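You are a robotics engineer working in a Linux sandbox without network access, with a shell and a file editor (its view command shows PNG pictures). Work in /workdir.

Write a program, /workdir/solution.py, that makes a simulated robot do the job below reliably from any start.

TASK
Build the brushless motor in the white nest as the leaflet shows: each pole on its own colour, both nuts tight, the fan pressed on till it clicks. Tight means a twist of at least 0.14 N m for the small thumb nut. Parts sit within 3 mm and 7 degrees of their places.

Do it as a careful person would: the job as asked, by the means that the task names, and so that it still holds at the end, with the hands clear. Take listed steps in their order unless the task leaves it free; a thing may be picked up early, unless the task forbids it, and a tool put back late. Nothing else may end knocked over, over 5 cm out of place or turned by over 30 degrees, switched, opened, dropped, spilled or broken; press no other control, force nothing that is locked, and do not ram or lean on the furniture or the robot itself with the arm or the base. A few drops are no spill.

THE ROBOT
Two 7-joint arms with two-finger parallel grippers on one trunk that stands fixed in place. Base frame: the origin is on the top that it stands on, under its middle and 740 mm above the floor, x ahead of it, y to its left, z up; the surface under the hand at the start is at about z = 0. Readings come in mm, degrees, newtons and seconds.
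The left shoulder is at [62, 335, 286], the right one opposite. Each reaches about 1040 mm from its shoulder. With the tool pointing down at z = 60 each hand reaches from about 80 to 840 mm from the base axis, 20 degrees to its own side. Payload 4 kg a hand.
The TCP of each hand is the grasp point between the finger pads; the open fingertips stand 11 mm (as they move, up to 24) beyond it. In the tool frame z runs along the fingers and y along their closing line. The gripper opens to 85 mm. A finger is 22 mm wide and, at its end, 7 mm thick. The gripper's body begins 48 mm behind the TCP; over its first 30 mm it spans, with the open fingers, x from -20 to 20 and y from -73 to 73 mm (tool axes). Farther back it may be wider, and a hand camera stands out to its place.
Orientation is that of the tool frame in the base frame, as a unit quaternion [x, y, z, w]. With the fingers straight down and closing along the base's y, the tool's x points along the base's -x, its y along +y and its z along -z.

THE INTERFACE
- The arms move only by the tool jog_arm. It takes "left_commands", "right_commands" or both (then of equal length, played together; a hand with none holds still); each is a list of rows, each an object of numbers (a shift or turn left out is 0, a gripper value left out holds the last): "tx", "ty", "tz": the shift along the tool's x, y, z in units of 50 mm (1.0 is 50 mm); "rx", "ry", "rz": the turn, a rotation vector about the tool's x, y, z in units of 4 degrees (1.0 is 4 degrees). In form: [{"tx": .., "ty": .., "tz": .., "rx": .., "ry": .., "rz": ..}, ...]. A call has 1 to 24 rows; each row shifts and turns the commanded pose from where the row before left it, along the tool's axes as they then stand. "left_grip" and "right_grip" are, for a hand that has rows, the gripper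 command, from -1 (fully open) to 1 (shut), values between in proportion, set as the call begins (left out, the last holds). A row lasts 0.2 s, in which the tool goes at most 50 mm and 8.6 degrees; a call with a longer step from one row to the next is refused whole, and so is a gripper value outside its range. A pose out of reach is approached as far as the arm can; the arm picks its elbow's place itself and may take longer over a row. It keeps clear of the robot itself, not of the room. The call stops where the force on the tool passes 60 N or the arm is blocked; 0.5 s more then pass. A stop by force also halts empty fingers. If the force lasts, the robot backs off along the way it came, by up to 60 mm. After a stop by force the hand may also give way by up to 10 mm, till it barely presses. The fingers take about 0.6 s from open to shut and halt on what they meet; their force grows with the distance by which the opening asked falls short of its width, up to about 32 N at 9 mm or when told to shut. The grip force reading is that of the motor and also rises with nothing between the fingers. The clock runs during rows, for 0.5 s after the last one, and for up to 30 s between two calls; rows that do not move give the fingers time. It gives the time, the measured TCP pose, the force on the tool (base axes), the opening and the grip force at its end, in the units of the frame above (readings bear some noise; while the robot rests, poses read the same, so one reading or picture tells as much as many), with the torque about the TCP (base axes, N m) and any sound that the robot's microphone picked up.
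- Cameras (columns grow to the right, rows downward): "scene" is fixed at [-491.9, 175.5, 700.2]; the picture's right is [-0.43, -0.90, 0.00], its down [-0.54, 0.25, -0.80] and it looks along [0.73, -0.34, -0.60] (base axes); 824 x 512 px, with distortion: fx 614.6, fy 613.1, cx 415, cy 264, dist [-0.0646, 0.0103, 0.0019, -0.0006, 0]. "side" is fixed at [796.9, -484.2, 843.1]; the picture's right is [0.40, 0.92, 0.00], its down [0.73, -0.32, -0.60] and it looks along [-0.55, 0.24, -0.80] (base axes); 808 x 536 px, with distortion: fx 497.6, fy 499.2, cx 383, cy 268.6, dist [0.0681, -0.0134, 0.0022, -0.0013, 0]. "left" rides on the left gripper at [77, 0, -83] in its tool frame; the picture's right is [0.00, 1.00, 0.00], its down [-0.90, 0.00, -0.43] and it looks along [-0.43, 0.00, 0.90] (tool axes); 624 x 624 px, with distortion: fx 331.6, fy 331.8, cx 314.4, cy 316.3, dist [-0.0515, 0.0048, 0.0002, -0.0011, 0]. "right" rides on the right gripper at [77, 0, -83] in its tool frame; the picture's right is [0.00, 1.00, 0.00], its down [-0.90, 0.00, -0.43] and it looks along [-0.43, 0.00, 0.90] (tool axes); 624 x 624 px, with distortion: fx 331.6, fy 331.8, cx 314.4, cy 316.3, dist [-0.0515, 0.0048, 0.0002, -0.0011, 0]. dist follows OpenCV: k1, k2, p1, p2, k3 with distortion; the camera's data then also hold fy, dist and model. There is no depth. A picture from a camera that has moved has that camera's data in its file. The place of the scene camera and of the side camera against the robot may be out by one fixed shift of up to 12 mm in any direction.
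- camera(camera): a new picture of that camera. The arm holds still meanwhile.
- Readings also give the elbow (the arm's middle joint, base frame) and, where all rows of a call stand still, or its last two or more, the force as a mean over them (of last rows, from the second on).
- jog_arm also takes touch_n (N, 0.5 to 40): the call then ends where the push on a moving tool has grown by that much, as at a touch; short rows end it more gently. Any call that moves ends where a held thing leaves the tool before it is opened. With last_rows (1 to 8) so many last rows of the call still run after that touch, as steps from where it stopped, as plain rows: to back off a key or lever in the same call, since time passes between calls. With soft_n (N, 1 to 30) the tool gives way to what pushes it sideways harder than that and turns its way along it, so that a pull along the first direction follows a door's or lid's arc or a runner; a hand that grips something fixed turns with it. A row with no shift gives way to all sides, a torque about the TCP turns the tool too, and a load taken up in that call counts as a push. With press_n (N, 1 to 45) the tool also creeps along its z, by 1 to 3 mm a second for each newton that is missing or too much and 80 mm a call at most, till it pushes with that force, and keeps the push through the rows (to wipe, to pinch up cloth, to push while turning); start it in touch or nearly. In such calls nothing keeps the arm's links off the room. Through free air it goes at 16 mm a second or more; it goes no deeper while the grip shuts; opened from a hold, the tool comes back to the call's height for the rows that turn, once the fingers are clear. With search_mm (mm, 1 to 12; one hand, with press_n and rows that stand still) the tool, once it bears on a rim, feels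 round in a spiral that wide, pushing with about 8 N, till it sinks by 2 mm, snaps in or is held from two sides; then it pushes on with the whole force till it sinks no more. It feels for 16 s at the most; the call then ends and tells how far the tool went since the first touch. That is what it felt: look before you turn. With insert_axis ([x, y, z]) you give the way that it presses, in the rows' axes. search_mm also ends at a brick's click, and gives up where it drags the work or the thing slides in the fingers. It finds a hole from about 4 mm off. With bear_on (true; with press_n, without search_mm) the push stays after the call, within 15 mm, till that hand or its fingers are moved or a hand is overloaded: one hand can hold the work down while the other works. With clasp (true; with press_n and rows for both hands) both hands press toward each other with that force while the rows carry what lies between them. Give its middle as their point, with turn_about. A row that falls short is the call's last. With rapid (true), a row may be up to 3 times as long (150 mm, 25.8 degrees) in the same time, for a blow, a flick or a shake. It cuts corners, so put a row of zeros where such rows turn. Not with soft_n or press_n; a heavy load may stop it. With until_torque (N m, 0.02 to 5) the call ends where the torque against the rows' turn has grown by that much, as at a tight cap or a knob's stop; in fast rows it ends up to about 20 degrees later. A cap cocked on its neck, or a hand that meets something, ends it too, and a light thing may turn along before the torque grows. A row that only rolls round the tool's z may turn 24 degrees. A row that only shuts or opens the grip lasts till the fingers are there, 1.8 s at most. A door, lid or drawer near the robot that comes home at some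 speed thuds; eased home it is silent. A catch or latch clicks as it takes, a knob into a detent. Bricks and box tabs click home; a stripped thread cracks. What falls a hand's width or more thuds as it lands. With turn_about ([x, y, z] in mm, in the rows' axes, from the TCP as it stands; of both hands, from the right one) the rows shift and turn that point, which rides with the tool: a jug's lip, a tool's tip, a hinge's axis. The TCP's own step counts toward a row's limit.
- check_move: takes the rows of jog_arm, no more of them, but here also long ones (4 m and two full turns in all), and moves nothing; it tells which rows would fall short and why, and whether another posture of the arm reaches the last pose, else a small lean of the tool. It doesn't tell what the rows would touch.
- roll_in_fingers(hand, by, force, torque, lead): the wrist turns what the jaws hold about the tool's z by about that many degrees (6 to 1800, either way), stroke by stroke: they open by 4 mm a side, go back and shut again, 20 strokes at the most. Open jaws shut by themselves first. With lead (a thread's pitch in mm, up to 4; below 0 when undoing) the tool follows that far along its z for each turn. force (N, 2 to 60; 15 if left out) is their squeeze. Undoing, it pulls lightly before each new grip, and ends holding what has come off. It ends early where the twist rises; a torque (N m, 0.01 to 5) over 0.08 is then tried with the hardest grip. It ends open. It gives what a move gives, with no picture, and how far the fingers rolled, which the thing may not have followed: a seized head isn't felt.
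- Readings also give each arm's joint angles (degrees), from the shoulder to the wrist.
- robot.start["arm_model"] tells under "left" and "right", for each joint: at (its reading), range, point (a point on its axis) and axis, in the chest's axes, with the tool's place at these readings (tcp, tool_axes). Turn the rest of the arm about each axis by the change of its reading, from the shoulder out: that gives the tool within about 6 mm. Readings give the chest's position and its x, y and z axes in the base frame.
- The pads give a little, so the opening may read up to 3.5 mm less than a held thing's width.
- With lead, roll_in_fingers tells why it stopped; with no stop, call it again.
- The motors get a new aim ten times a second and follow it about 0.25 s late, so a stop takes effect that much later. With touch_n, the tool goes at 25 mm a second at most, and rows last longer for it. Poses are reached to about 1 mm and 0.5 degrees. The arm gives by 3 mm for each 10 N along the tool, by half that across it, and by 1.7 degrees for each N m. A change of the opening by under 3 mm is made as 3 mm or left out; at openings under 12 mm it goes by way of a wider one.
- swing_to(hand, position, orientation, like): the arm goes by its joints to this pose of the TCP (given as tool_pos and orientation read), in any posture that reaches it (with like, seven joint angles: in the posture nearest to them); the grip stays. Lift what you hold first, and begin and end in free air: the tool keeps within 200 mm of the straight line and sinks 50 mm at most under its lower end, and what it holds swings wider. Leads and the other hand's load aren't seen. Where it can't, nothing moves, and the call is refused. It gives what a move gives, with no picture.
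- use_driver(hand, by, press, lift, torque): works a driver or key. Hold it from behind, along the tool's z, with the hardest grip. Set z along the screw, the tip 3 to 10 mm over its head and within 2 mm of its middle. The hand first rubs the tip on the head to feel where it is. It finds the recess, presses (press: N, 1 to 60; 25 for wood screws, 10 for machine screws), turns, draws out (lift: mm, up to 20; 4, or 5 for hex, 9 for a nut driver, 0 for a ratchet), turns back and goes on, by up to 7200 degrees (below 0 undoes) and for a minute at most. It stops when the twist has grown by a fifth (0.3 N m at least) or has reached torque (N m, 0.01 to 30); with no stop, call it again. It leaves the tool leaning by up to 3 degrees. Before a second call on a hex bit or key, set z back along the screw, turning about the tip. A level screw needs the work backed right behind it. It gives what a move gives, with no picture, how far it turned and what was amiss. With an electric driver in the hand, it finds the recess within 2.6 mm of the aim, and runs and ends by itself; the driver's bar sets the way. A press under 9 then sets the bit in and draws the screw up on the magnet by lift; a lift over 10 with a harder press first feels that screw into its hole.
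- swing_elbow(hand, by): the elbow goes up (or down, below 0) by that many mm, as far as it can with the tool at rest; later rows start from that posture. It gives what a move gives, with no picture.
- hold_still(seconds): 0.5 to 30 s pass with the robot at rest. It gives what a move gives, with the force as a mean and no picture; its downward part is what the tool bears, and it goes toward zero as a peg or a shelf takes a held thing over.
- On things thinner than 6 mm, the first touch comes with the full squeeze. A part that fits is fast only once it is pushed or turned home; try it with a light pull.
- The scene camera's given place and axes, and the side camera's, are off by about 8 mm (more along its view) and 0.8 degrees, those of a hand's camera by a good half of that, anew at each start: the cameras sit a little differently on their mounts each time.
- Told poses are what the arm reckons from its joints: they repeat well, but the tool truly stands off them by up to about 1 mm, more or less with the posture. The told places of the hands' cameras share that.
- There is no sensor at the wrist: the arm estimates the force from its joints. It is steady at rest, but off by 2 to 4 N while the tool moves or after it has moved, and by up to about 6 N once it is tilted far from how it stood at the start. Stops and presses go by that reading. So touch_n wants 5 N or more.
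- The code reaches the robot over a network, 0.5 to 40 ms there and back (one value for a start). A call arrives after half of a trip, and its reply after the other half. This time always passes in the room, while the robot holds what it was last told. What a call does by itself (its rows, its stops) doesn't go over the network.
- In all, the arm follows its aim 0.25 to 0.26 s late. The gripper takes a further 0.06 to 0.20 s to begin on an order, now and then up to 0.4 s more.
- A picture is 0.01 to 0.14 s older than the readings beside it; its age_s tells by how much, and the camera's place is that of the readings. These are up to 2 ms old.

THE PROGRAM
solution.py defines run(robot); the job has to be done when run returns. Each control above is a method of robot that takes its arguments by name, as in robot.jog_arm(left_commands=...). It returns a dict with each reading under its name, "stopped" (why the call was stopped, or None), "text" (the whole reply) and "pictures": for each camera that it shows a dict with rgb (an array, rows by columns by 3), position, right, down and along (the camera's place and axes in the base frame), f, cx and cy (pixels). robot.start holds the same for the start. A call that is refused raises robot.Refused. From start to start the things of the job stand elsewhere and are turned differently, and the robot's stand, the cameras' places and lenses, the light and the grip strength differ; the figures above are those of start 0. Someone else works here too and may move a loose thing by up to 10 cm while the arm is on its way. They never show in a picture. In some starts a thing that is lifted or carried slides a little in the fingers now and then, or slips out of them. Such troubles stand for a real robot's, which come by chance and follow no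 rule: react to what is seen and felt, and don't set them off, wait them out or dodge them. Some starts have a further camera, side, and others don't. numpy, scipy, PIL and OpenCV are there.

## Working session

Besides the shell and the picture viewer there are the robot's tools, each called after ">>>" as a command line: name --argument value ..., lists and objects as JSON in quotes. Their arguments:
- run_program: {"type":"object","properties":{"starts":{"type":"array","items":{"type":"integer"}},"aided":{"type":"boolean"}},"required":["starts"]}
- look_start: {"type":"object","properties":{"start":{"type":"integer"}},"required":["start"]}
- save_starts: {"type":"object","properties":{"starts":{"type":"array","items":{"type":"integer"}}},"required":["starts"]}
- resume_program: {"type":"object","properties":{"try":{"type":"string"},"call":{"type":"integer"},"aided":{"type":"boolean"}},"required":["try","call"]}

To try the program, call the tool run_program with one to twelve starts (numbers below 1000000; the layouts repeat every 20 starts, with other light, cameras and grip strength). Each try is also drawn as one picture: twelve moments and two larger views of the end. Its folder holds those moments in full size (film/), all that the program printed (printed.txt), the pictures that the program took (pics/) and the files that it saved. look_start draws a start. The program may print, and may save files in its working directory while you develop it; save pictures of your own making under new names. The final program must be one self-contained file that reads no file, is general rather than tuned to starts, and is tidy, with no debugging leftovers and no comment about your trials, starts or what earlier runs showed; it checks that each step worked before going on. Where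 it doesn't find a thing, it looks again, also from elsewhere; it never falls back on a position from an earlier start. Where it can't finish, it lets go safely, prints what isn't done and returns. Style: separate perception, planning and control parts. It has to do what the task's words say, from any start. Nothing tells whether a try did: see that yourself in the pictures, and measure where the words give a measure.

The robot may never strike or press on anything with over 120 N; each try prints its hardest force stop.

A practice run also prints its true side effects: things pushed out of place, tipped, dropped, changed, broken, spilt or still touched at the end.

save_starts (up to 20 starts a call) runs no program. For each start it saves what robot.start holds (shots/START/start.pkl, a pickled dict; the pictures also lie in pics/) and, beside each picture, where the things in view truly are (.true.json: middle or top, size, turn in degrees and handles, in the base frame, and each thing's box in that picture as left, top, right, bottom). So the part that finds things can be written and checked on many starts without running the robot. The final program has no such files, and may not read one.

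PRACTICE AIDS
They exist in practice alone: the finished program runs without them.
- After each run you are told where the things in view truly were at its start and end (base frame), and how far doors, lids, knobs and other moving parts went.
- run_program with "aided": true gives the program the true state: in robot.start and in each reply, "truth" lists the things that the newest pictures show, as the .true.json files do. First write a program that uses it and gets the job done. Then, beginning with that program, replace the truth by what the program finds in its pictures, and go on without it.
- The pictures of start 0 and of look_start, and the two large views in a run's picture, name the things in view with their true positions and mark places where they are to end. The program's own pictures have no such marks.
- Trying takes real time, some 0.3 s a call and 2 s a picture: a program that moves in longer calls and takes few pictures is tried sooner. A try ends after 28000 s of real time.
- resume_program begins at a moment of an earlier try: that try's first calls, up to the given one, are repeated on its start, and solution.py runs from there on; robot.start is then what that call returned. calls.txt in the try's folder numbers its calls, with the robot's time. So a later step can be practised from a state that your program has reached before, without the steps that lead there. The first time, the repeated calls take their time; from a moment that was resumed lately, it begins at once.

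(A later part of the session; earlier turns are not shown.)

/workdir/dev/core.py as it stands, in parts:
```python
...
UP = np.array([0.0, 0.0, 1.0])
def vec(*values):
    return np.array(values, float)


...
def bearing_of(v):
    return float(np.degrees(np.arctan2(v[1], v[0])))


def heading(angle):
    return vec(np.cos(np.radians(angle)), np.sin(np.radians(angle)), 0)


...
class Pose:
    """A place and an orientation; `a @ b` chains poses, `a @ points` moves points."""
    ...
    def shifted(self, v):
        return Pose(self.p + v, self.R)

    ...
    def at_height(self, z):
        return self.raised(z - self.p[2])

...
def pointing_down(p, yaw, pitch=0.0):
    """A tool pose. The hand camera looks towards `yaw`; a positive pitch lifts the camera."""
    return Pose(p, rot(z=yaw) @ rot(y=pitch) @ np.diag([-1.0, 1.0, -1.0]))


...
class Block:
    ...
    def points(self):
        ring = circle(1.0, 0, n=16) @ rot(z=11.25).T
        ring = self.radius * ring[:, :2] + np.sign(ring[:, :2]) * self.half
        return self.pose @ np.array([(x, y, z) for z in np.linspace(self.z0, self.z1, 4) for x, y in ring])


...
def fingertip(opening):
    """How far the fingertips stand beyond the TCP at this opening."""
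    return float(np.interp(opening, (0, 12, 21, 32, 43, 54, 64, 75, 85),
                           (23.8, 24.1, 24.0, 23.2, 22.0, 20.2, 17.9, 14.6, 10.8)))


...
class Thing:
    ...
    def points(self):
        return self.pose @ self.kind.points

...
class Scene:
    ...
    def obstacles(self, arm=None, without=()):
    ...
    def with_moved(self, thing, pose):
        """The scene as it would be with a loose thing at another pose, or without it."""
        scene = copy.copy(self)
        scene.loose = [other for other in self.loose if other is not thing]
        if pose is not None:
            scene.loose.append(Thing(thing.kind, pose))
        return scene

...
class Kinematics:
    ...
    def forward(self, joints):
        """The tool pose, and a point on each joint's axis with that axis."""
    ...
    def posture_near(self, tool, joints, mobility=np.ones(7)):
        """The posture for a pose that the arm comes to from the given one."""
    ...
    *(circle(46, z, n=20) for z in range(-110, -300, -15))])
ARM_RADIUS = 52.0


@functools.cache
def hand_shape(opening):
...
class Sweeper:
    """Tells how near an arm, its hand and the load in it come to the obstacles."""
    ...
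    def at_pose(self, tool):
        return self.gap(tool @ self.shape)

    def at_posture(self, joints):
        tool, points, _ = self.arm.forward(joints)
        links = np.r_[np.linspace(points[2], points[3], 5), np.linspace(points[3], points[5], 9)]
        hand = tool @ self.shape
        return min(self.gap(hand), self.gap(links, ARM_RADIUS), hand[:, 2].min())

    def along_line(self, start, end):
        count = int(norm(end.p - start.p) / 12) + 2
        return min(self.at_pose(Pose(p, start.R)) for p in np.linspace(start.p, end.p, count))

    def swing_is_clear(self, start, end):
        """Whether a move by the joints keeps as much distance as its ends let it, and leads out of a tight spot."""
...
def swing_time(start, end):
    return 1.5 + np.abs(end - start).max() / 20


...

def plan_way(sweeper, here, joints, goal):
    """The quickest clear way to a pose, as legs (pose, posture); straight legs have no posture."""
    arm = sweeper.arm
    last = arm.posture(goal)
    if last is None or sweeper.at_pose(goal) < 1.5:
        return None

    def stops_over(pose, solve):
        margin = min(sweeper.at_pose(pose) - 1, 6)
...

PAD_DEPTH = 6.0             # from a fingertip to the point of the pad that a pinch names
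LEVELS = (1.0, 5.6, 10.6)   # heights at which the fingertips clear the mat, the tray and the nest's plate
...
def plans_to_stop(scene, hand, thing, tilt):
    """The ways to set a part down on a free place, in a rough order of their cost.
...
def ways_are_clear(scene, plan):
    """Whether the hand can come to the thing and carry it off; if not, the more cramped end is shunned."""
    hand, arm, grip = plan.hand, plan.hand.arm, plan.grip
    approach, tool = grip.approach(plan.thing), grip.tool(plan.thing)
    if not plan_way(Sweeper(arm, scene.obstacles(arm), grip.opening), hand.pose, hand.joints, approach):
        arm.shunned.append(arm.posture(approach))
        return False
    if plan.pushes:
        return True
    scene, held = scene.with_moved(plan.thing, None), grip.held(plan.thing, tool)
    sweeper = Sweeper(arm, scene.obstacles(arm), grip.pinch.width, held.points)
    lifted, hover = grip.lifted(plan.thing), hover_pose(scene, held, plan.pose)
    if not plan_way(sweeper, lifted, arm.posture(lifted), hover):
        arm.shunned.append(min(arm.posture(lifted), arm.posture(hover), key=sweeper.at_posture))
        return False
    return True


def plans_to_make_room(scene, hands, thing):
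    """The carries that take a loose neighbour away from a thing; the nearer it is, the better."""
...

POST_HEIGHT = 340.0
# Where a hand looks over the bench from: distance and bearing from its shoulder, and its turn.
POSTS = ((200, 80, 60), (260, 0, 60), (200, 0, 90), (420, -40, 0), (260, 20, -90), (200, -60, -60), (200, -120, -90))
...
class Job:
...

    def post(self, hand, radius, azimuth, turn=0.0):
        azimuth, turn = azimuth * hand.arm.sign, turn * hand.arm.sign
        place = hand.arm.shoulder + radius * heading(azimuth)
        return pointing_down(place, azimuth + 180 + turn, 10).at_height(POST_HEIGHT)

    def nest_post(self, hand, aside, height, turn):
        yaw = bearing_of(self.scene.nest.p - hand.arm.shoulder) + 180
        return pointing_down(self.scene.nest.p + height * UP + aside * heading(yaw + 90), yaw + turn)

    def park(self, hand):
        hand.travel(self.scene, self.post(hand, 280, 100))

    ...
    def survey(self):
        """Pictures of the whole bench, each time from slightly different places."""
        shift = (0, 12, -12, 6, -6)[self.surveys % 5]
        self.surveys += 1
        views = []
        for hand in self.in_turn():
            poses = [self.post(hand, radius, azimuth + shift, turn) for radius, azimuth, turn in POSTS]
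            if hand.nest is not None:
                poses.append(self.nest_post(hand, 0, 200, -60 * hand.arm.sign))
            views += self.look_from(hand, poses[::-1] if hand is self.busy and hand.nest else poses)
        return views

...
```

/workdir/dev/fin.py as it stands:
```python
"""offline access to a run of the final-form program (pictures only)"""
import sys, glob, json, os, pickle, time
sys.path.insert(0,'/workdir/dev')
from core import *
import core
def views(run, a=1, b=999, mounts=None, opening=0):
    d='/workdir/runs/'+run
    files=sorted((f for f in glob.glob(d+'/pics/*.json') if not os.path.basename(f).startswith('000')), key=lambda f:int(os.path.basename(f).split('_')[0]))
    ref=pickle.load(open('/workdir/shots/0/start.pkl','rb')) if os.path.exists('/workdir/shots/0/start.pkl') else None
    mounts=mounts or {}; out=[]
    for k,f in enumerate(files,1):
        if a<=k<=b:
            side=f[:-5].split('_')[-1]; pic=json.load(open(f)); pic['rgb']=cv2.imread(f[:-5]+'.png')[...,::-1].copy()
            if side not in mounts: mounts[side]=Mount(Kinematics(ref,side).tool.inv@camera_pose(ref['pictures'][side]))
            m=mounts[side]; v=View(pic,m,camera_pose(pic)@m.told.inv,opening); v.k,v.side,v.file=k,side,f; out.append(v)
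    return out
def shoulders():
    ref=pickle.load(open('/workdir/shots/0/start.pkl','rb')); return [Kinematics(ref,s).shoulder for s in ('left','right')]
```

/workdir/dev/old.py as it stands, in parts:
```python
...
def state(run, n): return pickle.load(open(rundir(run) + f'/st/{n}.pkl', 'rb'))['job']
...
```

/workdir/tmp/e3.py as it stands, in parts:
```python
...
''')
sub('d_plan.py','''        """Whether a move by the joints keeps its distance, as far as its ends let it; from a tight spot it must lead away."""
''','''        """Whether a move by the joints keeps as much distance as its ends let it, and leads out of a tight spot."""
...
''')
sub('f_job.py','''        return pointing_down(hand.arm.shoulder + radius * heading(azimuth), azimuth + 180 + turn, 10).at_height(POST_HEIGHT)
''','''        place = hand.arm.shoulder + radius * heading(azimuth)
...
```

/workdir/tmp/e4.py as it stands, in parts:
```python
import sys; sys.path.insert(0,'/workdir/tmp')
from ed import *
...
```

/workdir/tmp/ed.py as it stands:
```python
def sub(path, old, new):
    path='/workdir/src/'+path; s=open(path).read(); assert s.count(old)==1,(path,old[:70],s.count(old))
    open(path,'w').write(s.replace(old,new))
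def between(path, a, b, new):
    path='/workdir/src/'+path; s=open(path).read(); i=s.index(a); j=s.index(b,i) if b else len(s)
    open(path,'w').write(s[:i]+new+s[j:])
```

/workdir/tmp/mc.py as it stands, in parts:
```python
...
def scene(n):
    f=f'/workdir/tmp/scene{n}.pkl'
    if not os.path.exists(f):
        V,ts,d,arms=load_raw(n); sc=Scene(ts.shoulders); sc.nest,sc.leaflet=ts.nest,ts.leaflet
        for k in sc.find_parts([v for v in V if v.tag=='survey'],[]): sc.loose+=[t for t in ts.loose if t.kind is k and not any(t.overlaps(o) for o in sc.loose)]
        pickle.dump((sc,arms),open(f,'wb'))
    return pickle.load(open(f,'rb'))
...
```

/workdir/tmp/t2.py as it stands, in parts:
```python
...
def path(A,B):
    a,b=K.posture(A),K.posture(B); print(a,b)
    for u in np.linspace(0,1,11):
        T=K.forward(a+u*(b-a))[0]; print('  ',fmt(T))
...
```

```bash
cd /workdir; cat > tmp/e5.py <<'E'
import sys; sys.path.insert(0,'/workdir/tmp')
from ed import *
between('d_plan.py','def plan_way(','PAD_DEPTH =','''def post(arm, radius, azimuth, turn=0.0):
    """A pose high over the bench, by its distance and bearing from the shoulder and its turn."""
    azimuth, turn = azimuth * arm.sign, turn * arm.sign
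    return pointing_down(arm.shoulder + radius * heading(azimuth), azimuth + 180 + turn, 10).at_height(POST_HEIGHT)


def stops_off(sweeper, pose, solve):
    """(pose, posture, time) for the places to which the hand can go straight up or back from a pose."""
    margin = min(sweeper.at_pose(pose) - 1, 6)
    for away in (UP, -pose.R[:, 2])[:1 + (pose.tilt < 165)]:
        for length in (30, 60, 100, 150, 220):
            stop = pose.shifted(length * away)
            posture = solve(stop)
            if posture is None or sweeper.along_line(pose, stop) < margin:
                break
            yield stop, posture, 1 + length / 100


def vias_round(arm, posture, turns):
    """Postures near this one in which the arm is lifted or drawn in, and swung round by one of `turns`."""
    lifted = [posture - vec(0, lift, 0, 0, 0, 0, 0) for lift in (12, 25, 45)]
    drawn_in = [vec(posture[0], lean, 0, 125, 0, 55 - lean, posture[6]) for lean in (-20, 0)]
    for via, turn in itertools.product(lifted + drawn_in, turns):
        via = via + vec(turn, 0, 0, 0, 0, 0, 0)
        if arm.limits[0, 0] < via[0] < arm.limits[0, 1]:
            yield arm.forward(via)[0], via


def quickest_swings(sweeper, starts, vias, ends):
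    """The stops of the quickest chain of clear swings from one of `starts` to one of `ends`, or None."""
    vias = [(pose, posture, 0.0) for pose, posture in vias if posture is not None and sweeper.at_posture(posture) > 24]
    stops = starts + vias + ends
    queue = sorted((stop[2], (k,)) for k, stop in enumerate(starts))
    reached = set()
    while queue:
        time, way = heapq.heappop(queue)
        posture = stops[way[-1]][1]
        if way[-1] in reached or (len(way) > 1 and not sweeper.swing_is_clear(stops[way[-2]][1], posture)):
            continue
        reached.add(way[-1])
        if way[-1] >= len(starts) + len(vias):
            return [stops[k][:2] for k in way]
        for k in range(len(starts), len(stops)):
            heapq.heappush(queue, (time + swing_time(posture, stops[k][1]) + stops[k][2], (*way, k)))
    return None


def plan_way(sweeper, here, joints, goal):
    """The quickest clear way to a pose, as legs (pose, posture); straight legs have no posture."""
    arm = sweeper.arm
    last = arm.posture(goal)
    if last is None or sweeper.at_pose(goal) < 1.5:
        return None
    starts = [(here, joints, 0.0), *stops_off(sweeper, here, lambda pose: arm.posture_near(pose, joints))]
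    ends = [(goal, last, 0.0), *stops_off(sweeper, goal, arm.posture)]
    vias = []
    for pose, radius, z in itertools.product((here, goal), (170, 260, 400), (260, 380)):
        via = pointing_down(arm.shoulder + radius * heading(bearing_of(pose.p - arm.shoulder)), pose.yaw).at_height(z)
        if z >= min(here.p[2], goal.p[2]):
            vias.append((via, arm.posture(via)))
    for turns in ((0,), (-20, 20)):
        vias += [*vias_round(arm, joints, turns), *vias_round(arm, last, turns)]
        if stops := quickest_swings(sweeper, starts, vias, ends):
            (first, _), *swings = stops
            return [(first, None)] * (first is not here) + swings + [(goal, None)] * (swings[-1][0] is not goal)
    return None


''')
sub('d_plan.py','''ARM_RADIUS = 52.0
''','''ARM_RADIUS = 52.0
POST_HEIGHT = 340.0
PARKED = (280, 100)         # the post at which a hand is out of the other's way
''')
sub('f_job.py','POST_HEIGHT = 340.0\n','')
between('f_job.py','    def post(self, hand','    def nest_post','')
sub('f_job.py','self.post(hand, 280, 100)','post(hand.arm, *PARKED)')
sub('f_job.py','self.post(hand, radius, azimuth + shift, turn)','post(hand.arm, radius, azimuth + shift, turn)')
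sub('d_plan.py','''    """Whether the hand can come to the thing and carry it off; if not, the more cramped end is shunned."""''',
'''    """Whether the hand can come to the thing, carry it off and get back; if not, the cramped place is shunned."""''')
sub('d_plan.py','''        arm.shunned.append(min(arm.posture(lifted), arm.posture(hover), key=sweeper.at_posture))
        return False
''','''        arm.shunned.append(min(arm.posture(lifted), arm.posture(hover), key=sweeper.at_posture))
        return False
    if plan.seat is None and not plan_way(sweeper, hover, arm.posture(hover), post(arm, *PARKED)):
        arm.shunned.append(arm.posture(hover))
        return False
''')
E
python3 tmp/e5.py; python3 dev/build.py; python3 tmp/unused.py; grep -n "self.post\|\.post(" src/*.py dev/*.py | grep -v core.py | head; cat > tmp/w16d.py <<'E'
import sys; sys.path.insert(0,'/workdir/tmp')
from why import *; from old import *
import core,time
job=state('043_start216',362); sc=job.scene
th=[t for t in job.scene.loose if t.kind.name=='red pole'][0]
for h in job.hands:
    h.arm.shunned=[]
    for p in list(itertools.islice(plans_to_stop(sc,h,th,0),15)):
        held=p.grip.held(th,p.grip.tool(th)); s2=sc.with_moved(th,p.pose)
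        tool=p.pose@held.pose.inv; back=tool@Pose((0,0,-(fingertip(0)-(held.points[:,2].min()-8))))
        q=h.arm.posture(back); t0=time.time()
        w=None if q is None else plan_way(Sweeper(h.arm,s2.obstacles(h.arm),24),back,q,post(h.arm,*PARKED))
        t1=time.time(); h.arm.shunned=[]; ok=ways_are_clear(sc,p)
        print(h.side,round(p.cost),p.grip.pitch,p.pose.p[:2].round(),None if q is None else q.round(),'out',w and len(w),f'{t1-t0:.0f}s','clear',ok,f'{time.time()-t1:.0f}s',flush=True)
        h.arm.shunned=[]
E
timeout 550 python3 tmp/w16d.py
```

```text
unused def run
src/d_plan.py:50:        return self.posture_near(tool, joints, vec(1, 1, 0.05, 1, 1, 1, 1))
dev/exp.py:64:        x.go(h, x.job.post(h, r, az, 10)); h.look().tag = 'survey'
left 39 60 [-150.  -40.] [ 144.   73.    0.   58.   31.  102. -154.] out 2 6s clear True 13s
left 41 60 [-150.  -40.] [ 156.   63.    0.   88.   46.   79. -157.] out 2 10s clear True 18s
left 38 60 [-150. -120.] [ 148.   66.    0.   80.   51.   80. -149.] out 2 9s clear True 17s
left 42 60 [-150. -120.] [ 139.   80.    0.   39.   37.  109. -143.] out 2 4s clear True 12s
left 54 60 [-150. -120.] [ 77.  59.   0. 102. -68.  65. 160.] out 1 2s clear True 13s
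left 47 60 [-170.   60.] [ 153.   69.    0.   69.   23.   99. -162.] out 2 7s clear True 14s
left 47 60 [-170.   60.] [ 167.   62.    0.   91.   37.   80. -162.] out 2 10s clear True 17s
left 45 60 [ 150. -220.] [ 49.  57.   0. 119.  73. -59.  -4.] out 2 4s clear True 14s
left 53 60 [ 150. -220.] [ 69.  60.   0. 140.  18. -79.   7.] out 2 3s clear True 13s
left 56 60 [ 150. -220.] [ 48.  64.   0.  87. -64.  70. 149.] out 1 2s clear True 11s
left 47 70 [-150.  -40.] [ 158.   71.    0.   82.   48.   88. -159.] out 2 10s clear True 15s
left 52 70 [-150.  -40.] [ 146.   82.    0.   47.   35.  113. -152.] out 2 3s clear True 9s
left 54 60 [ 210. -140.] [ 37.  63.   0.  89. -56.  74. 153.] out 1 2s clear True 11s
left 43 60 [-90. -80.] [ 138.   71.    0.   65.   35.   95. -152.] out 3 7s clear True 15s
left 63 60 [-90. -80.] [ 78.  67.   0.  76. -40.  87. 153.] out 1 2s clear True 10s
right 33 60 [-30. 140.] [ 130.   71.    0.   65.   41.   92. -148.] out 3 9s clear True 11s
right 42 60 [-30. 140.] [ 65.  63.   0.  90. -54.  74. 154.] out 2 3s clear True 7s
right 37 60 [ 50. 180.] [ 59.  58.   0. 136.  55. -67.  13.] out 2 5s clear True 8s
right 40 60 [ 50. 180.] [ 59.  68.   0.  72. -49.  84. 146.] out 2 2s clear True 6s
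right 49 60 [ 50. 180.] [ 54.  59.   0. 107. -76.  63. 164.] out 2 3s clear True 6s
right 30 70 [-30. 140.] [ 132.   79.    0.   56.   45.  102. -148.] out 2 7s clear True 9s
right 46 70 [-30. 140.] [ 62.  70.   0.  85. -57.  83. 158.] out 2 3s clear True 8s
right 38 60 [-150.  -40.] [ 151.   69.    0.   71.   25.   96. -161.] out 2 3s clear True 5s
right 39 60 [-150.  -40.] [ 164.   61.    0.   95.   39.   78. -163.] out 2 3s clear True 4s
right 41 70 [ 50. 180.] [ 57.  76.   0.  65. -52.  93. 148.] out 2 2s clear True 6s
right 40 60 [150. 200.] [ 53.  76.   0.  49. -44.  98. 139.] out 2 2s clear True 5s
right 41 60 [150. 200.] [ 47.  57.   0. 122.  74. -60.  -1.] out 2 5s clear False 1s
right 54 60 [150. 200.] [ 46.  63.   0.  90. -64.  70. 151.] out 2 3s clear True 8s
right 54 60 [150. 200.] None out None 0s clear True 7s
right 42 70 [-150.  -40.] [ 166.   69.    0.   88.   41.   87. -164.] out 2 3s clear True 4s
```

>>> save_starts --starts '[300,301,302,303,304,305,306,307,308,309,310,311,312,313,314,315,316,317,318,319]'

```text
shots/300: start.pkl, pics/000_scene.true.json, pics/000_right.true.json, pics/000_left.true.json, pics/000_side.true.json
shots/301: start.pkl, pics/000_scene.true.json, pics/000_right.true.json, pics/000_left.true.json, pics/000_side.true.json
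shots/302: start.pkl, pics/000_scene.true.json, pics/000_right.true.json, pics/000_left.true.json, pics/000_side.true.json
shots/303: start.pkl, pics/000_scene.true.json, pics/000_right.true.json, pics/000_left.true.json, pics/000_side.true.json
shots/304: start.pkl, pics/000_scene.true.json, pics/000_right.true.json, pics/000_left.true.json, pics/000_side.true.json
shots/305: start.pkl, pics/000_scene.true.json, pics/000_right.true.json, pics/000_left.true.json, pics/000_side.true.json
shots/306: start.pkl, pics/000_scene.true.json, pics/000_right.true.json, pics/000_left.true.json, pics/000_side.true.json
shots/307: start.pkl, pics/000_scene.true.json, pics/000_right.true.json, pics/000_left.true.json, pics/000_side.true.json
shots/308: start.pkl, pics/000_scene.true.json, pics/000_right.true.json, pics/000_left.true.json, pics/000_side.true.json
shots/309: start.pkl, pics/000_scene.true.json, pics/000_right.true.json, pics/000_left.true.json, pics/000_side.true.json
shots/310: start.pkl, pics/000_scene.true.json, pics/000_right.true.json, pics/000_left.true.json, pics/000_side.true.json
shots/311: start.pkl, pics/000_scene.true.json, pics/000_right.true.json, pics/000_left.true.json, pics/000_side.true.json
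shots/312: start.pkl, pics/000_scene.true.json, pics/000_right.true.json, pics/000_left.true.json, pics/000_side.true.json
shots/313: start.pkl, pics/000_scene.true.json, pics/000_right.true.json, pics/000_left.true.json, pics/000_side.true.json
shots/314: start.pkl, pics/000_scene.true.json, pics/000_right.true.json, pics/000_left.true.json, pics/000_side.true.json
shots/315: start.pkl, pics/000_scene.true.json, pics/000_right.true.json, pics/000_left.true.json, pics/000_side.true.json
shots/316: start.pkl, pics/000_scene.true.json, pics/000_right.true.json, pics/000_left.true.json, pics/000_side.true.json
shots/317: start.pkl, pics/000_scene.true.json, pics/000_right.true.json, pics/000_left.true.json, pics/000_side.true.json
shots/318: start.pkl, pics/000_scene.true.json, pics/000_right.true.json, pics/000_left.true.json, pics/000_side.true.json
shots/319: start.pkl, pics/000_scene.true.json, pics/000_right.true.json, pics/000_left.true.json, pics/000_side.true.json
```

>>> save_starts --starts '[320,321,322,323,324,325,326,327,328,329,330,331,332,333,334,335,336,337,338,339]'

```text
shots/320: start.pkl, pics/000_scene.true.json, pics/000_right.true.json, pics/000_left.true.json, pics/000_side.true.json
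shots/321: start.pkl, pics/000_scene.true.json, pics/000_right.true.json, pics/000_left.true.json, pics/000_side.true.json
shots/322: start.pkl, pics/000_scene.true.json, pics/000_right.true.json, pics/000_left.true.json, pics/000_side.true.json
shots/323: start.pkl, pics/000_scene.true.json, pics/000_right.true.json, pics/000_left.true.json, pics/000_side.true.json
shots/324: start.pkl, pics/000_scene.true.json, pics/000_right.true.json, pics/000_left.true.json, pics/000_side.true.json
shots/325: start.pkl, pics/000_scene.true.json, pics/000_right.true.json, pics/000_left.true.json, pics/000_side.true.json
shots/326: start.pkl, pics/000_scene.true.json, pics/000_right.true.json, pics/000_left.true.json, pics/000_side.true.json
shots/327: start.pkl, pics/000_scene.true.json, pics/000_right.true.json, pics/000_left.true.json, pics/000_side.true.json
shots/328: start.pkl, pics/000_scene.true.json, pics/000_right.true.json, pics/000_left.true.json, pics/000_side.true.json
shots/329: start.pkl, pics/000_scene.true.json, pics/000_right.true.json, pics/000_left.true.json, pics/000_side.true.json
shots/330: start.pkl, pics/000_scene.true.json, pics/000_right.true.json, pics/000_left.true.json, pics/000_side.true.json
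shots/331: start.pkl, pics/000_scene.true.json, pics/000_right.true.json, pics/000_left.true.json, pics/000_side.true.json
shots/332: start.pkl, pics/000_scene.true.json, pics/000_right.true.json, pics/000_left.true.json, pics/000_side.true.json
shots/333: start.pkl, pics/000_scene.true.json, pics/000_right.true.json, pics/000_left.true.json, pics/000_side.true.json
shots/334: start.pkl, pics/000_scene.true.json, pics/000_right.true.json, pics/000_left.true.json, pics/000_side.true.json
shots/335: start.pkl, pics/000_scene.true.json, pics/000_right.true.json, pics/000_left.true.json, pics/000_side.true.json
shots/336: start.pkl, pics/000_scene.true.json, pics/000_right.true.json, pics/000_left.true.json, pics/000_side.true.json
shots/337: start.pkl, pics/000_scene.true.json, pics/000_right.true.json, pics/000_left.true.json, pics/000_side.true.json
shots/338: start.pkl, pics/000_scene.true.json, pics/000_right.true.json, pics/000_left.true.json, pics/000_side.true.json
shots/339: start.pkl, pics/000_scene.true.json, pics/000_right.true.json, pics/000_left.true.json, pics/000_side.true.json
```

>>> save_starts --starts '[340,341,342,343,344,345,346,347,348,349,350,351,352,353,354,355,356,357,358,359]'

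```text
shots/340: start.pkl, pics/000_scene.true.json, pics/000_right.true.json, pics/000_left.true.json, pics/000_side.true.json
shots/341: start.pkl, pics/000_scene.true.json, pics/000_right.true.json, pics/000_left.true.json, pics/000_side.true.json
shots/342: start.pkl, pics/000_scene.true.json, pics/000_right.true.json, pics/000_left.true.json, pics/000_side.true.json
shots/343: start.pkl, pics/000_scene.true.json, pics/000_right.true.json, pics/000_left.true.json, pics/000_side.true.json
shots/344: start.pkl, pics/000_scene.true.json, pics/000_right.true.json, pics/000_left.true.json, pics/000_side.true.json
shots/345: start.pkl, pics/000_scene.true.json, pics/000_right.true.json, pics/000_left.true.json, pics/000_side.true.json
shots/346: start.pkl, pics/000_scene.true.json, pics/000_right.true.json, pics/000_left.true.json, pics/000_side.true.json
shots/347: start.pkl, pics/000_scene.true.json, pics/000_right.true.json, pics/000_left.true.json, pics/000_side.true.json
shots/348: start.pkl, pics/000_scene.true.json, pics/000_right.true.json, pics/000_left.true.json, pics/000_side.true.json
shots/349: start.pkl, pics/000_scene.true.json, pics/000_right.true.json, pics/000_left.true.json, pics/000_side.true.json
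shots/350: start.pkl, pics/000_scene.true.json, pics/000_right.true.json, pics/000_left.true.json, pics/000_side.true.json
shots/351: start.pkl, pics/000_scene.true.json, pics/000_right.true.json, pics/000_left.true.json, pics/000_side.true.json
shots/352: start.pkl, pics/000_scene.true.json, pics/000_right.true.json, pics/000_left.true.json, pics/000_side.true.json
shots/353: start.pkl, pics/000_scene.true.json, pics/000_right.true.json, pics/000_left.true.json, pics/000_side.true.json
shots/354: start.pkl, pics/000_scene.true.json, pics/000_right.true.json, pics/000_left.true.json, pics/000_side.true.json
shots/355: start.pkl, pics/000_scene.true.json, pics/000_right.true.json, pics/000_left.true.json, pics/000_side.true.json
shots/356: start.pkl, pics/000_scene.true.json, pics/000_right.true.json, pics/000_left.true.json, pics/000_side.true.json
shots/357: start.pkl, pics/000_scene.true.json, pics/000_right.true.json, pics/000_left.true.json, pics/000_side.true.json
shots/358: start.pkl, pics/000_scene.true.json, pics/000_right.true.json, pics/000_left.true.json, pics/000_side.true.json
shots/359: start.pkl, pics/000_scene.true.json, pics/000_right.true.json, pics/000_left.true.json, pics/000_side.true.json
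```

```bash
cd /workdir; cat > tmp/x1.py <<'E'
import sys; sys.path.insert(0,'/workdir/dev')
from fin import *
rows=[]
def st(f):
    im=cv2.imread(f)[...,::-1].copy()
    hue, viv, val = cv2.split(cv2.cvtColor(im.astype(np.float32)/255, cv2.COLOR_RGB2HSV))
    m=(hue>110)&(hue<185)&(viv>0.2)&(viv<0.7)
    g=val.copy(); noise=np.median(np.abs(cv2.Laplacian(g,-1))[m])*255
    e=np.abs(cv2.Laplacian(cv2.GaussianBlur(g,(0,0),0.7),-1)); sharp=np.percentile(e,99.5)*255
    return np.median(val[m]),np.median(viv[m]),np.median(hue[m]),noise,sharp
for n in range(300,360):
    for s in ('left','right'): rows.append((n,s[0],*st(f'shots/{n}/pics/000_{s}.png')))
for r in ('044_start236','044_start228','038_start158','042_start201'):
    for s in ('left','right'): print(r,s[0],np.round(st(f'runs/{r}/pics/000_{s}.png'),2))
for k,name in enumerate(('value','sat','hue','noise','sharp')):
    o=sorted(rows,key=lambda r:r[2+k])
    print(name,'low',[f'{r[0]}{r[1]} {r[2+k]:.2f}' for r in o[:5]],'median',f'{o[60][2+k]:.2f}','high',[f'{r[0]}{r[1]} {r[2+k]:.2f}' for r in o[-5:]])
E
python3 tmp/x1.py
```

```text
044_start236 l [  0.76   0.42 139.06   3.    50.13]
044_start236 r [  0.48   0.46 148.06   4.    66.86]
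044_start228 l [  0.44   0.49 145.09   3.    46.41]
044_start228 r [  0.38   0.48 144.26   2.    47.69]
038_start158 l [  0.37   0.46 140.87   3.    45.81]
038_start158 r [  0.3    0.45 138.75   5.    38.41]
042_start201 l [  0.44   0.49 152.73   2.    35.82]
042_start201 r [  0.51   0.45 149.52   2.    34.41]
value low ['352r 0.27', '350l 0.29', '317l 0.29', '338l 0.29', '305r 0.30'] median 0.40 high ['318l 0.52', '343r 0.53', '322r 0.54', '329r 0.63', '307l 0.68']
sat low ['302r 0.39', '301r 0.40', '332r 0.41', '314l 0.41', '327r 0.41'] median 0.47 high ['351l 0.52', '351r 0.53', '352r 0.53', '336l 0.54', '352l 0.55']
hue low ['301r 126.82', '309l 127.50', '314r 129.13', '332l 131.32', '304l 131.74'] median 144.64 high ['335l 157.14', '316l 157.50', '331l 157.50', '357r 158.28', '336l 160.62']
noise low ['302r 2.00', '300l 2.00', '300r 2.00', '302l 2.00', '303l 2.00'] median 3.00 high ['341l 5.00', '345l 5.00', '348r 5.00', '352r 5.00', '358r 5.00']
sharp low ['308l 21.59', '305l 22.74', '326l 25.82', '320r 26.23', '306r 27.53'] median 45.88 high ['300l 65.70', '330r 65.79', '313l 65.81', '355l 67.72', '332l 77.19']
```

```bash
cd /workdir; cat dev/sol_trial.py; grep -n "paints\|post" dev/trial.py dev/dbg.py | head; cp dev/sol_trial.py solution.py; cp -r src tmp/src_045
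```

```text
import sys
sys.path.insert(0, '/workdir/dev')
from trial import *
def run(robot):
    Trial(robot).go()
```

>>> run_program --starts '[236,352,338,305,307,301]' --aided true

```text
start 236: the program ran to its end; ended at 1666 s after 719 calls; force stops 0; side effects: none; picture: runs/048_start236/film.png
truly, at the start (base frame, mm): front flange middle [276.0, 154.0, 36.0], turned 41.0 degrees; red stator pole middle [117.0, -230.0, 18.0], turned -133.0 degrees; yellow stator pole middle [-60.0, -149.0, 18.0], turned 142.0 degrees; blue stator pole middle [144.0, 132.0, 18.0], turned -156.0 degrees; red stator pole middle [-85.0, 38.0, 18.0], turned 99.0 degrees; yellow stator pole middle [240.0, -133.0, 18.0], turned 153.0 degrees; blue stator pole middle [23.0, -218.0, 18.0], turned 170.0 degrees; magnet rotor middle [332.0, 57.0, 56.0], turned -135.0 degrees; connection ring middle [435.0, 26.0, 6.0], turned -68.0 degrees; stator housing middle [401.0, 245.0, 24.0], turned -111.0 degrees; rear bearing middle [217.0, -47.0, 4.0], turned -90.0 degrees; rear flange middle [-129.0, -244.0, 5.0], turned 150.0 degrees; small thumb nut middle [42.0, 63.0, 7.0], turned 35.0 degrees; small thumb nut middle [108.0, 91.0, 7.0], turned -147.0 degrees; cooling fan middle [375.0, 366.0, 8.0], turned 178.0 degrees; leaflet middle [458.0, -167.0, 133.0], turned -137.0 degrees
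truly, at the end (base frame, mm): front flange middle [177.0, 36.0, 68.0], turned 45.0 degrees; red stator pole middle [172.0, 17.0, 58.0], turned -105.0 degrees; yellow stator pole middle [190.0, 22.0, 58.0], turned -44.0 degrees; blue stator pole middle [195.0, 41.0, 58.0], turned 14.0 degrees; red stator pole middle [181.0, 54.0, 58.0], turned 75.0 degrees; yellow stator pole middle [163.0, 49.0, 58.0], turned 134.0 degrees; blue stator pole middle [159.0, 30.0, 58.0], turned -164.0 degrees; magnet rotor middle [177.0, 35.0, 64.0], turned -121.0 degrees; connection ring middle [177.0, 35.0, 78.0], turned -16.0 degrees; stator housing middle [177.0, 35.0, 64.0], turned 166.0 degrees; rear bearing middle [177.0, 35.0, 90.0], turned -77.0 degrees; rear flange middle [177.0, 35.0, 93.0], turned 45.0 degrees; small thumb nut middle [151.0, 10.0, 104.0], turned -16.0 degrees; small thumb nut middle [202.0, 61.0, 104.0], turned 176.0 degrees; cooling fan middle [177.0, 35.0, 112.0], turned 165.0 degrees; parts bin middle [124.0, -590.0, 30.0], turned -132.0 degrees
366 Trouble: the fingers did not close on the housing
719 The motor is built.

start 352: the program ran to its end; ended at 1802 s after 782 calls; force stops 0; side effects: none; picture: runs/048_start352/film.png
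truly, at the start (base frame, mm): front flange middle [173.0, 223.0, 36.0], turned 49.0 degrees; red stator pole middle [462.0, -319.0, 18.0], turned 159.0 degrees; yellow stator pole middle [241.0, -351.0, 18.0], turned 60.0 degrees; blue stator pole middle [169.0, -26.0, 18.0], turned -155.0 degrees; red stator pole middle [400.0, -429.0, 18.0], turned 9.0 degrees; yellow stator pole middle [67.0, -228.0, 18.0], turned -33.0 degrees; blue stator pole middle [345.0, -123.0, 18.0], turned 131.0 degrees; magnet rotor middle [395.0, 75.0, 56.0], turned -90.0 degrees; connection ring middle [407.0, 274.0, 6.0], turned 134.0 degrees; stator housing middle [447.0, -11.0, 24.0], turned -153.0 degrees; rear bearing middle [179.0, -228.0, 4.0], turned 107.0 degrees; rear flange middle [272.0, 73.0, 5.0], turned -18.0 degrees; small thumb nut middle [444.0, -83.0, 7.0], turned 96.0 degrees; small thumb nut middle [453.0, -186.0, 7.0], turned 95.0 degrees; cooling fan middle [351.0, 354.0, 8.0], turned 42.0 degrees; leaflet middle [618.0, 59.0, 133.0], turned -96.0 degrees
truly, at the end (base frame, mm): front flange middle [300.0, -50.0, 68.0], turned 91.0 degrees; red stator pole middle [310.0, -66.0, 58.0], turned -59.0 degrees; yellow stator pole middle [281.0, -50.0, 58.0], turned -179.0 degrees; blue stator pole middle [309.0, -34.0, 58.0], turned 61.0 degrees; red stator pole middle [291.0, -34.0, 58.0], turned 122.0 degrees; yellow stator pole middle [319.0, -50.0, 58.0], turned 3.0 degrees; blue stator pole middle [291.0, -66.0, 58.0], turned -120.0 degrees; magnet rotor middle [301.0, -50.0, 64.0], turned -104.0 degrees; connection ring middle [300.0, -50.0, 78.0], turned 93.0 degrees; stator housing middle [300.0, -50.0, 64.0], turned -169.0 degrees; rear bearing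 middle [300.0, -50.0, 90.0], turned 111.0 degrees; rear flange middle [301.0, -50.0, 93.0], turned -89.0 degrees; small thumb nut middle [301.0, -86.0, 104.0], turned 68.0 degrees; small thumb nut middle [300.0, -14.0, 104.0], turned 92.0 degrees; cooling fan middle [301.0, -50.0, 112.0], turned 11.0 degrees
231 Trouble: the blue pole slipped out of the fingers
557 Trouble: the thumb nut slipped out of the fingers
642 Trouble: the thumb nut slipped out of the fingers
782 The motor is built.

start 338: the program ran to its end; ended at 1533 s after 721 calls; force stops 0; side effects: none; picture: runs/048_start338/film.png
truly, at the start (base frame, mm): front flange middle [124.0, 66.0, 36.0], turned 110.0 degrees; red stator pole middle [436.0, -91.0, 18.0], turned -54.0 degrees; yellow stator pole middle [467.0, -57.0, 18.0], turned 92.0 degrees; blue stator pole middle [172.0, -77.0, 18.0], turned 53.0 degrees; red stator pole middle [266.0, -120.0, 18.0], turned -147.0 degrees; yellow stator pole middle [235.0, -79.0, 18.0], turned -145.0 degrees; blue stator pole middle [364.0, -62.0, 18.0], turned -69.0 degrees; magnet rotor middle [395.0, 75.0, 56.0], turned -90.0 degrees; connection ring middle [568.0, 139.0, 6.0], turned -128.0 degrees; stator housing middle [344.0, 235.0, 24.0], turned 180.0 degrees; rear bearing middle [279.0, -385.0, 4.0], turned -162.0 degrees; rear flange middle [167.0, -247.0, 5.0], turned -90.0 degrees; small thumb nut middle [454.0, -209.0, 7.0], turned 124.0 degrees; small thumb nut middle [476.0, -119.0, 7.0], turned 178.0 degrees; cooling fan middle [439.0, 238.0, 8.0], turned 119.0 degrees; leaflet middle [614.0, -129.0, 133.0], turned -94.0 degrees
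truly, at the end (base frame, mm): front flange middle [300.0, -50.0, 68.0], turned 91.0 degrees; red stator pole middle [310.0, -66.0, 58.0], turned -59.0 degrees; yellow stator pole middle [281.0, -50.0, 58.0], turned -179.0 degrees; blue stator pole middle [309.0, -34.0, 58.0], turned 61.0 degrees; red stator pole middle [290.0, -34.0, 58.0], turned 120.0 degrees; yellow stator pole middle [319.0, -50.0, 58.0], turned 1.0 degrees; blue stator pole middle [291.0, -66.0, 58.0], turned -118.0 degrees; stator housing middle [300.0, -50.0, 64.0], turned -165.0 degrees; rear bearing middle [300.0, -50.0, 90.0], turned -42.0 degrees; rear flange middle [300.0, -50.0, 93.0], turned -89.0 degrees; small thumb nut middle [299.0, -14.0, 104.0], turned 75.0 degrees; small thumb nut middle [300.0, -86.0, 104.0], turned 159.0 degrees; cooling fan middle [300.0, -50.0, 112.0], turned 32.0 degrees
476 Trouble: the rear flange is not where it was
721 The motor is built.

start 305: the program ran to its end; ended at 1309 s after 584 calls; force stops 0; side effects: none; picture: runs/048_start305/film.png
truly, at the start (base frame, mm): front flange middle [197.0, 489.0, 36.0], turned -140.0 degrees; red stator pole middle [357.0, -182.0, 18.0], turned 38.0 degrees; yellow stator pole middle [228.0, -47.0, 22.0], turned -19.0 degrees; blue stator pole middle [214.0, -233.0, 18.0], turned 177.0 degrees; red stator pole middle [44.0, 74.0, 18.0], turned 103.0 degrees; yellow stator pole middle [62.0, -128.0, 18.0], turned -60.0 degrees; blue stator pole middle [149.0, 133.0, 18.0], turned -69.0 degrees; magnet rotor middle [345.0, 275.0, 56.0], turned -90.0 degrees; connection ring middle [298.0, 500.0, 6.0], turned -100.0 degrees; stator housing middle [394.0, 108.0, 24.0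], turned -110.0 degrees; rear bearing middle [165.0, -14.0, 4.0], turned 2.0 degrees; rear flange middle [402.0, -54.0, 5.0], turned -93.0 degrees; small thumb nut middle [116.0, -22.0, 7.0], turned -1.0 degrees; small thumb nut middle [175.0, -240.0, 7.0], turned 91.0 degrees; cooling fan middle [194.0, 316.0, 8.0], turned -52.0 degrees; leaflet middle [571.0, 122.0, 133.0], turned -82.0 degrees
truly, at the end (base frame, mm): front flange middle [250.0, 150.0, 68.0], turned 90.0 degrees; red stator pole middle [260.0, 134.0, 58.0], turned -60.0 degrees; yellow stator pole middle [232.0, 149.0, 58.0], turned 178.0 degrees; blue stator pole middle [241.0, 134.0, 58.0], turned -120.0 degrees; red stator pole middle [241.0, 166.0, 58.0], turned 120.0 degrees; yellow stator pole middle [269.0, 149.0, 58.0], turned -1.0 degrees; blue stator pole middle [260.0, 166.0, 58.0], turned 60.0 degrees; magnet rotor middle [250.0, 150.0, 64.0], turned -120.0 degrees; connection ring middle [251.0, 150.0, 78.0], turned 117.0 degrees; stator housing middle [251.0, 150.0, 64.0], turned -112.0 degrees; rear bearing middle [250.0, 150.0, 90.0], turned 45.0 degrees; rear flange middle [250.0, 150.0, 93.0], turned -90.0 degrees; small thumb nut middle [250.0, 114.0, 104.0], turned 28.0 degrees; small thumb nut middle [250.0, 186.0, 104.0], turned 100.0 degrees; cooling fan middle [250.0, 150.0, 112.0], turned -82.0 degrees
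584 The motor is built.

start 307: the program ran to its end; ended at 1738 s after 769 calls; force stops 0; side effects: none; picture: runs/048_start307/film.png
truly, at the start (base frame, mm): front flange middle [270.0, 153.0, 36.0], turned 12.0 degrees; red stator pole middle [265.0, -379.0, 18.0], turned 10.0 degrees; yellow stator pole middle [380.0, -45.0, 18.0], turned 1.0 degrees; blue stator pole middle [155.0, -57.0, 18.0], turned 174.0 degrees; red stator pole middle [122.0, 74.0, 18.0], turned -165.0 degrees; yellow stator pole middle [441.0, 106.0, 18.0], turned -136.0 degrees; blue stator pole middle [442.0, 66.0, 18.0], turned -68.0 degrees; magnet rotor middle [395.0, 175.0, 56.0], turned -90.0 degrees; connection ring middle [468.0, 267.0, 6.0], turned 119.0 degrees; stator housing middle [338.0, 337.0, 24.0], turned -133.0 degrees; rear bearing middle [210.0, 9.0, 4.0], turned -111.0 degrees; rear flange middle [427.0, -283.0, 5.0], turned -162.0 degrees; small thumb nut middle [225.0, -274.0, 7.0], turned 73.0 degrees; small thumb nut middle [414.0, -147.0, 7.0], turned 143.0 degrees; cooling fan middle [173.0, 310.0, 8.0], turned -156.0 degrees; leaflet middle [608.0, -9.0, 133.0], turned -88.0 degrees
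truly, at the end (base frame, mm): front flange middle [300.0, 49.0, 68.0], turned 89.0 degrees; red stator pole middle [291.0, 65.0, 58.0], turned 119.0 degrees; yellow stator pole middle [319.0, 49.0, 58.0], turned 0.0 degrees; blue stator pole middle [291.0, 33.0, 58.0], turned -119.0 degrees; red stator pole middle [310.0, 33.0, 58.0], turned -60.0 degrees; yellow stator pole middle [282.0, 49.0, 58.0], turned 179.0 degrees; blue stator pole middle [310.0, 65.0, 58.0], turned 60.0 degrees; magnet rotor middle [300.0, 49.0, 64.0], turned -72.0 degrees; connection ring middle [301.0, 49.0, 78.0], turned 60.0 degrees; stator housing middle [300.0, 49.0, 64.0], turned -165.0 degrees; rear bearing middle [301.0, 49.0, 90.0], turned -112.0 degrees; rear flange middle [301.0, 49.0, 93.0], turned -91.0 degrees; small thumb nut middle [167.0, 69.0, 9.0], turned 5.0 degrees; small thumb nut middle [326.0, -90.0, 11.0], turned -140.0 degrees; cooling fan middle [173.0, 310.0, 8.0], turned -156.0 degrees
436 Trouble: the fingers did not close on the thumb nut
493 Trouble: the thumb nut slipped out of the fingers
570 Trouble: the nut does not get tight
632 Trouble: the thumb nut slipped out of the fingers
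696 Trouble: the thumb nut slipped out of the fingers
764 Trouble: the thumb nut slipped out of the fingers
769 Not done: thumb nut, thumb nut, fan

start 301: the program ran to its end; ended at 1372 s after 632 calls; force stops 0; side effects: none; picture: runs/048_start301/film.png
truly, at the start (base frame, mm): front flange middle [105.0, 141.0, 36.0], turned 31.0 degrees; red stator pole middle [377.0, -349.0, 18.0], turned 121.0 degrees; yellow stator pole middle [306.0, 70.0, 18.0], turned -144.0 degrees; blue stator pole middle [420.0, -463.0, 18.0], turned 136.0 degrees; red stator pole middle [214.0, -55.0, 18.0], turned -36.0 degrees; yellow stator pole middle [414.0, -173.0, 18.0], turned -56.0 degrees; blue stator pole middle [422.0, -128.0, 18.0], turned 65.0 degrees; magnet rotor middle [395.0, 75.0, 56.0], turned -90.0 degrees; connection ring middle [326.0, 248.0, 6.0], turned -148.0 degrees; stator housing middle [178.0, 243.0, 24.0], turned 161.0 degrees; rear bearing middle [456.0, -55.0, 4.0], turned 125.0 degrees; rear flange middle [463.0, -313.0, 5.0], turned -113.0 degrees; small thumb nut middle [292.0, -447.0, 7.0], turned 172.0 degrees; small thumb nut middle [135.0, -109.0, 7.0], turned 32.0 degrees; cooling fan middle [220.0, 38.0, 8.0], turned 51.0 degrees; leaflet middle [632.0, -22.0, 133.0], turned -99.0 degrees
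truly, at the end (base frame, mm): front flange middle [300.0, -50.0, 68.0], turned -90.0 degrees; red stator pole middle [291.0, -34.0, 58.0], turned 121.0 degrees; yellow stator pole middle [282.0, -50.0, 58.0], turned -179.0 degrees; blue stator pole middle [309.0, -33.0, 58.0], turned 60.0 degrees; red stator pole middle [310.0, -66.0, 58.0], turned -59.0 degrees; yellow stator pole middle [319.0, -50.0, 58.0], turned 1.0 degrees; blue stator pole middle [291.0, -66.0, 58.0], turned -119.0 degrees; magnet rotor middle [301.0, -50.0, 64.0], turned -93.0 degrees; connection ring middle [301.0, -50.0, 78.0], turned 151.0 degrees; stator housing middle [300.0, -50.0, 64.0], turned 92.0 degrees; rear bearing middle [301.0, -50.0, 90.0], turned 129.0 degrees; rear flange middle [301.0, -50.0, 93.0], turned -90.0 degrees; small thumb nut middle [300.0, -14.0, 104.0], turned 119.0 degrees; small thumb nut middle [301.0, -86.0, 104.0], turned 22.0 degrees; cooling fan middle [301.0, -50.0, 112.0], turned 38.0 degrees
326 Trouble: the bearing is not where it was
632 The motor is built.
```

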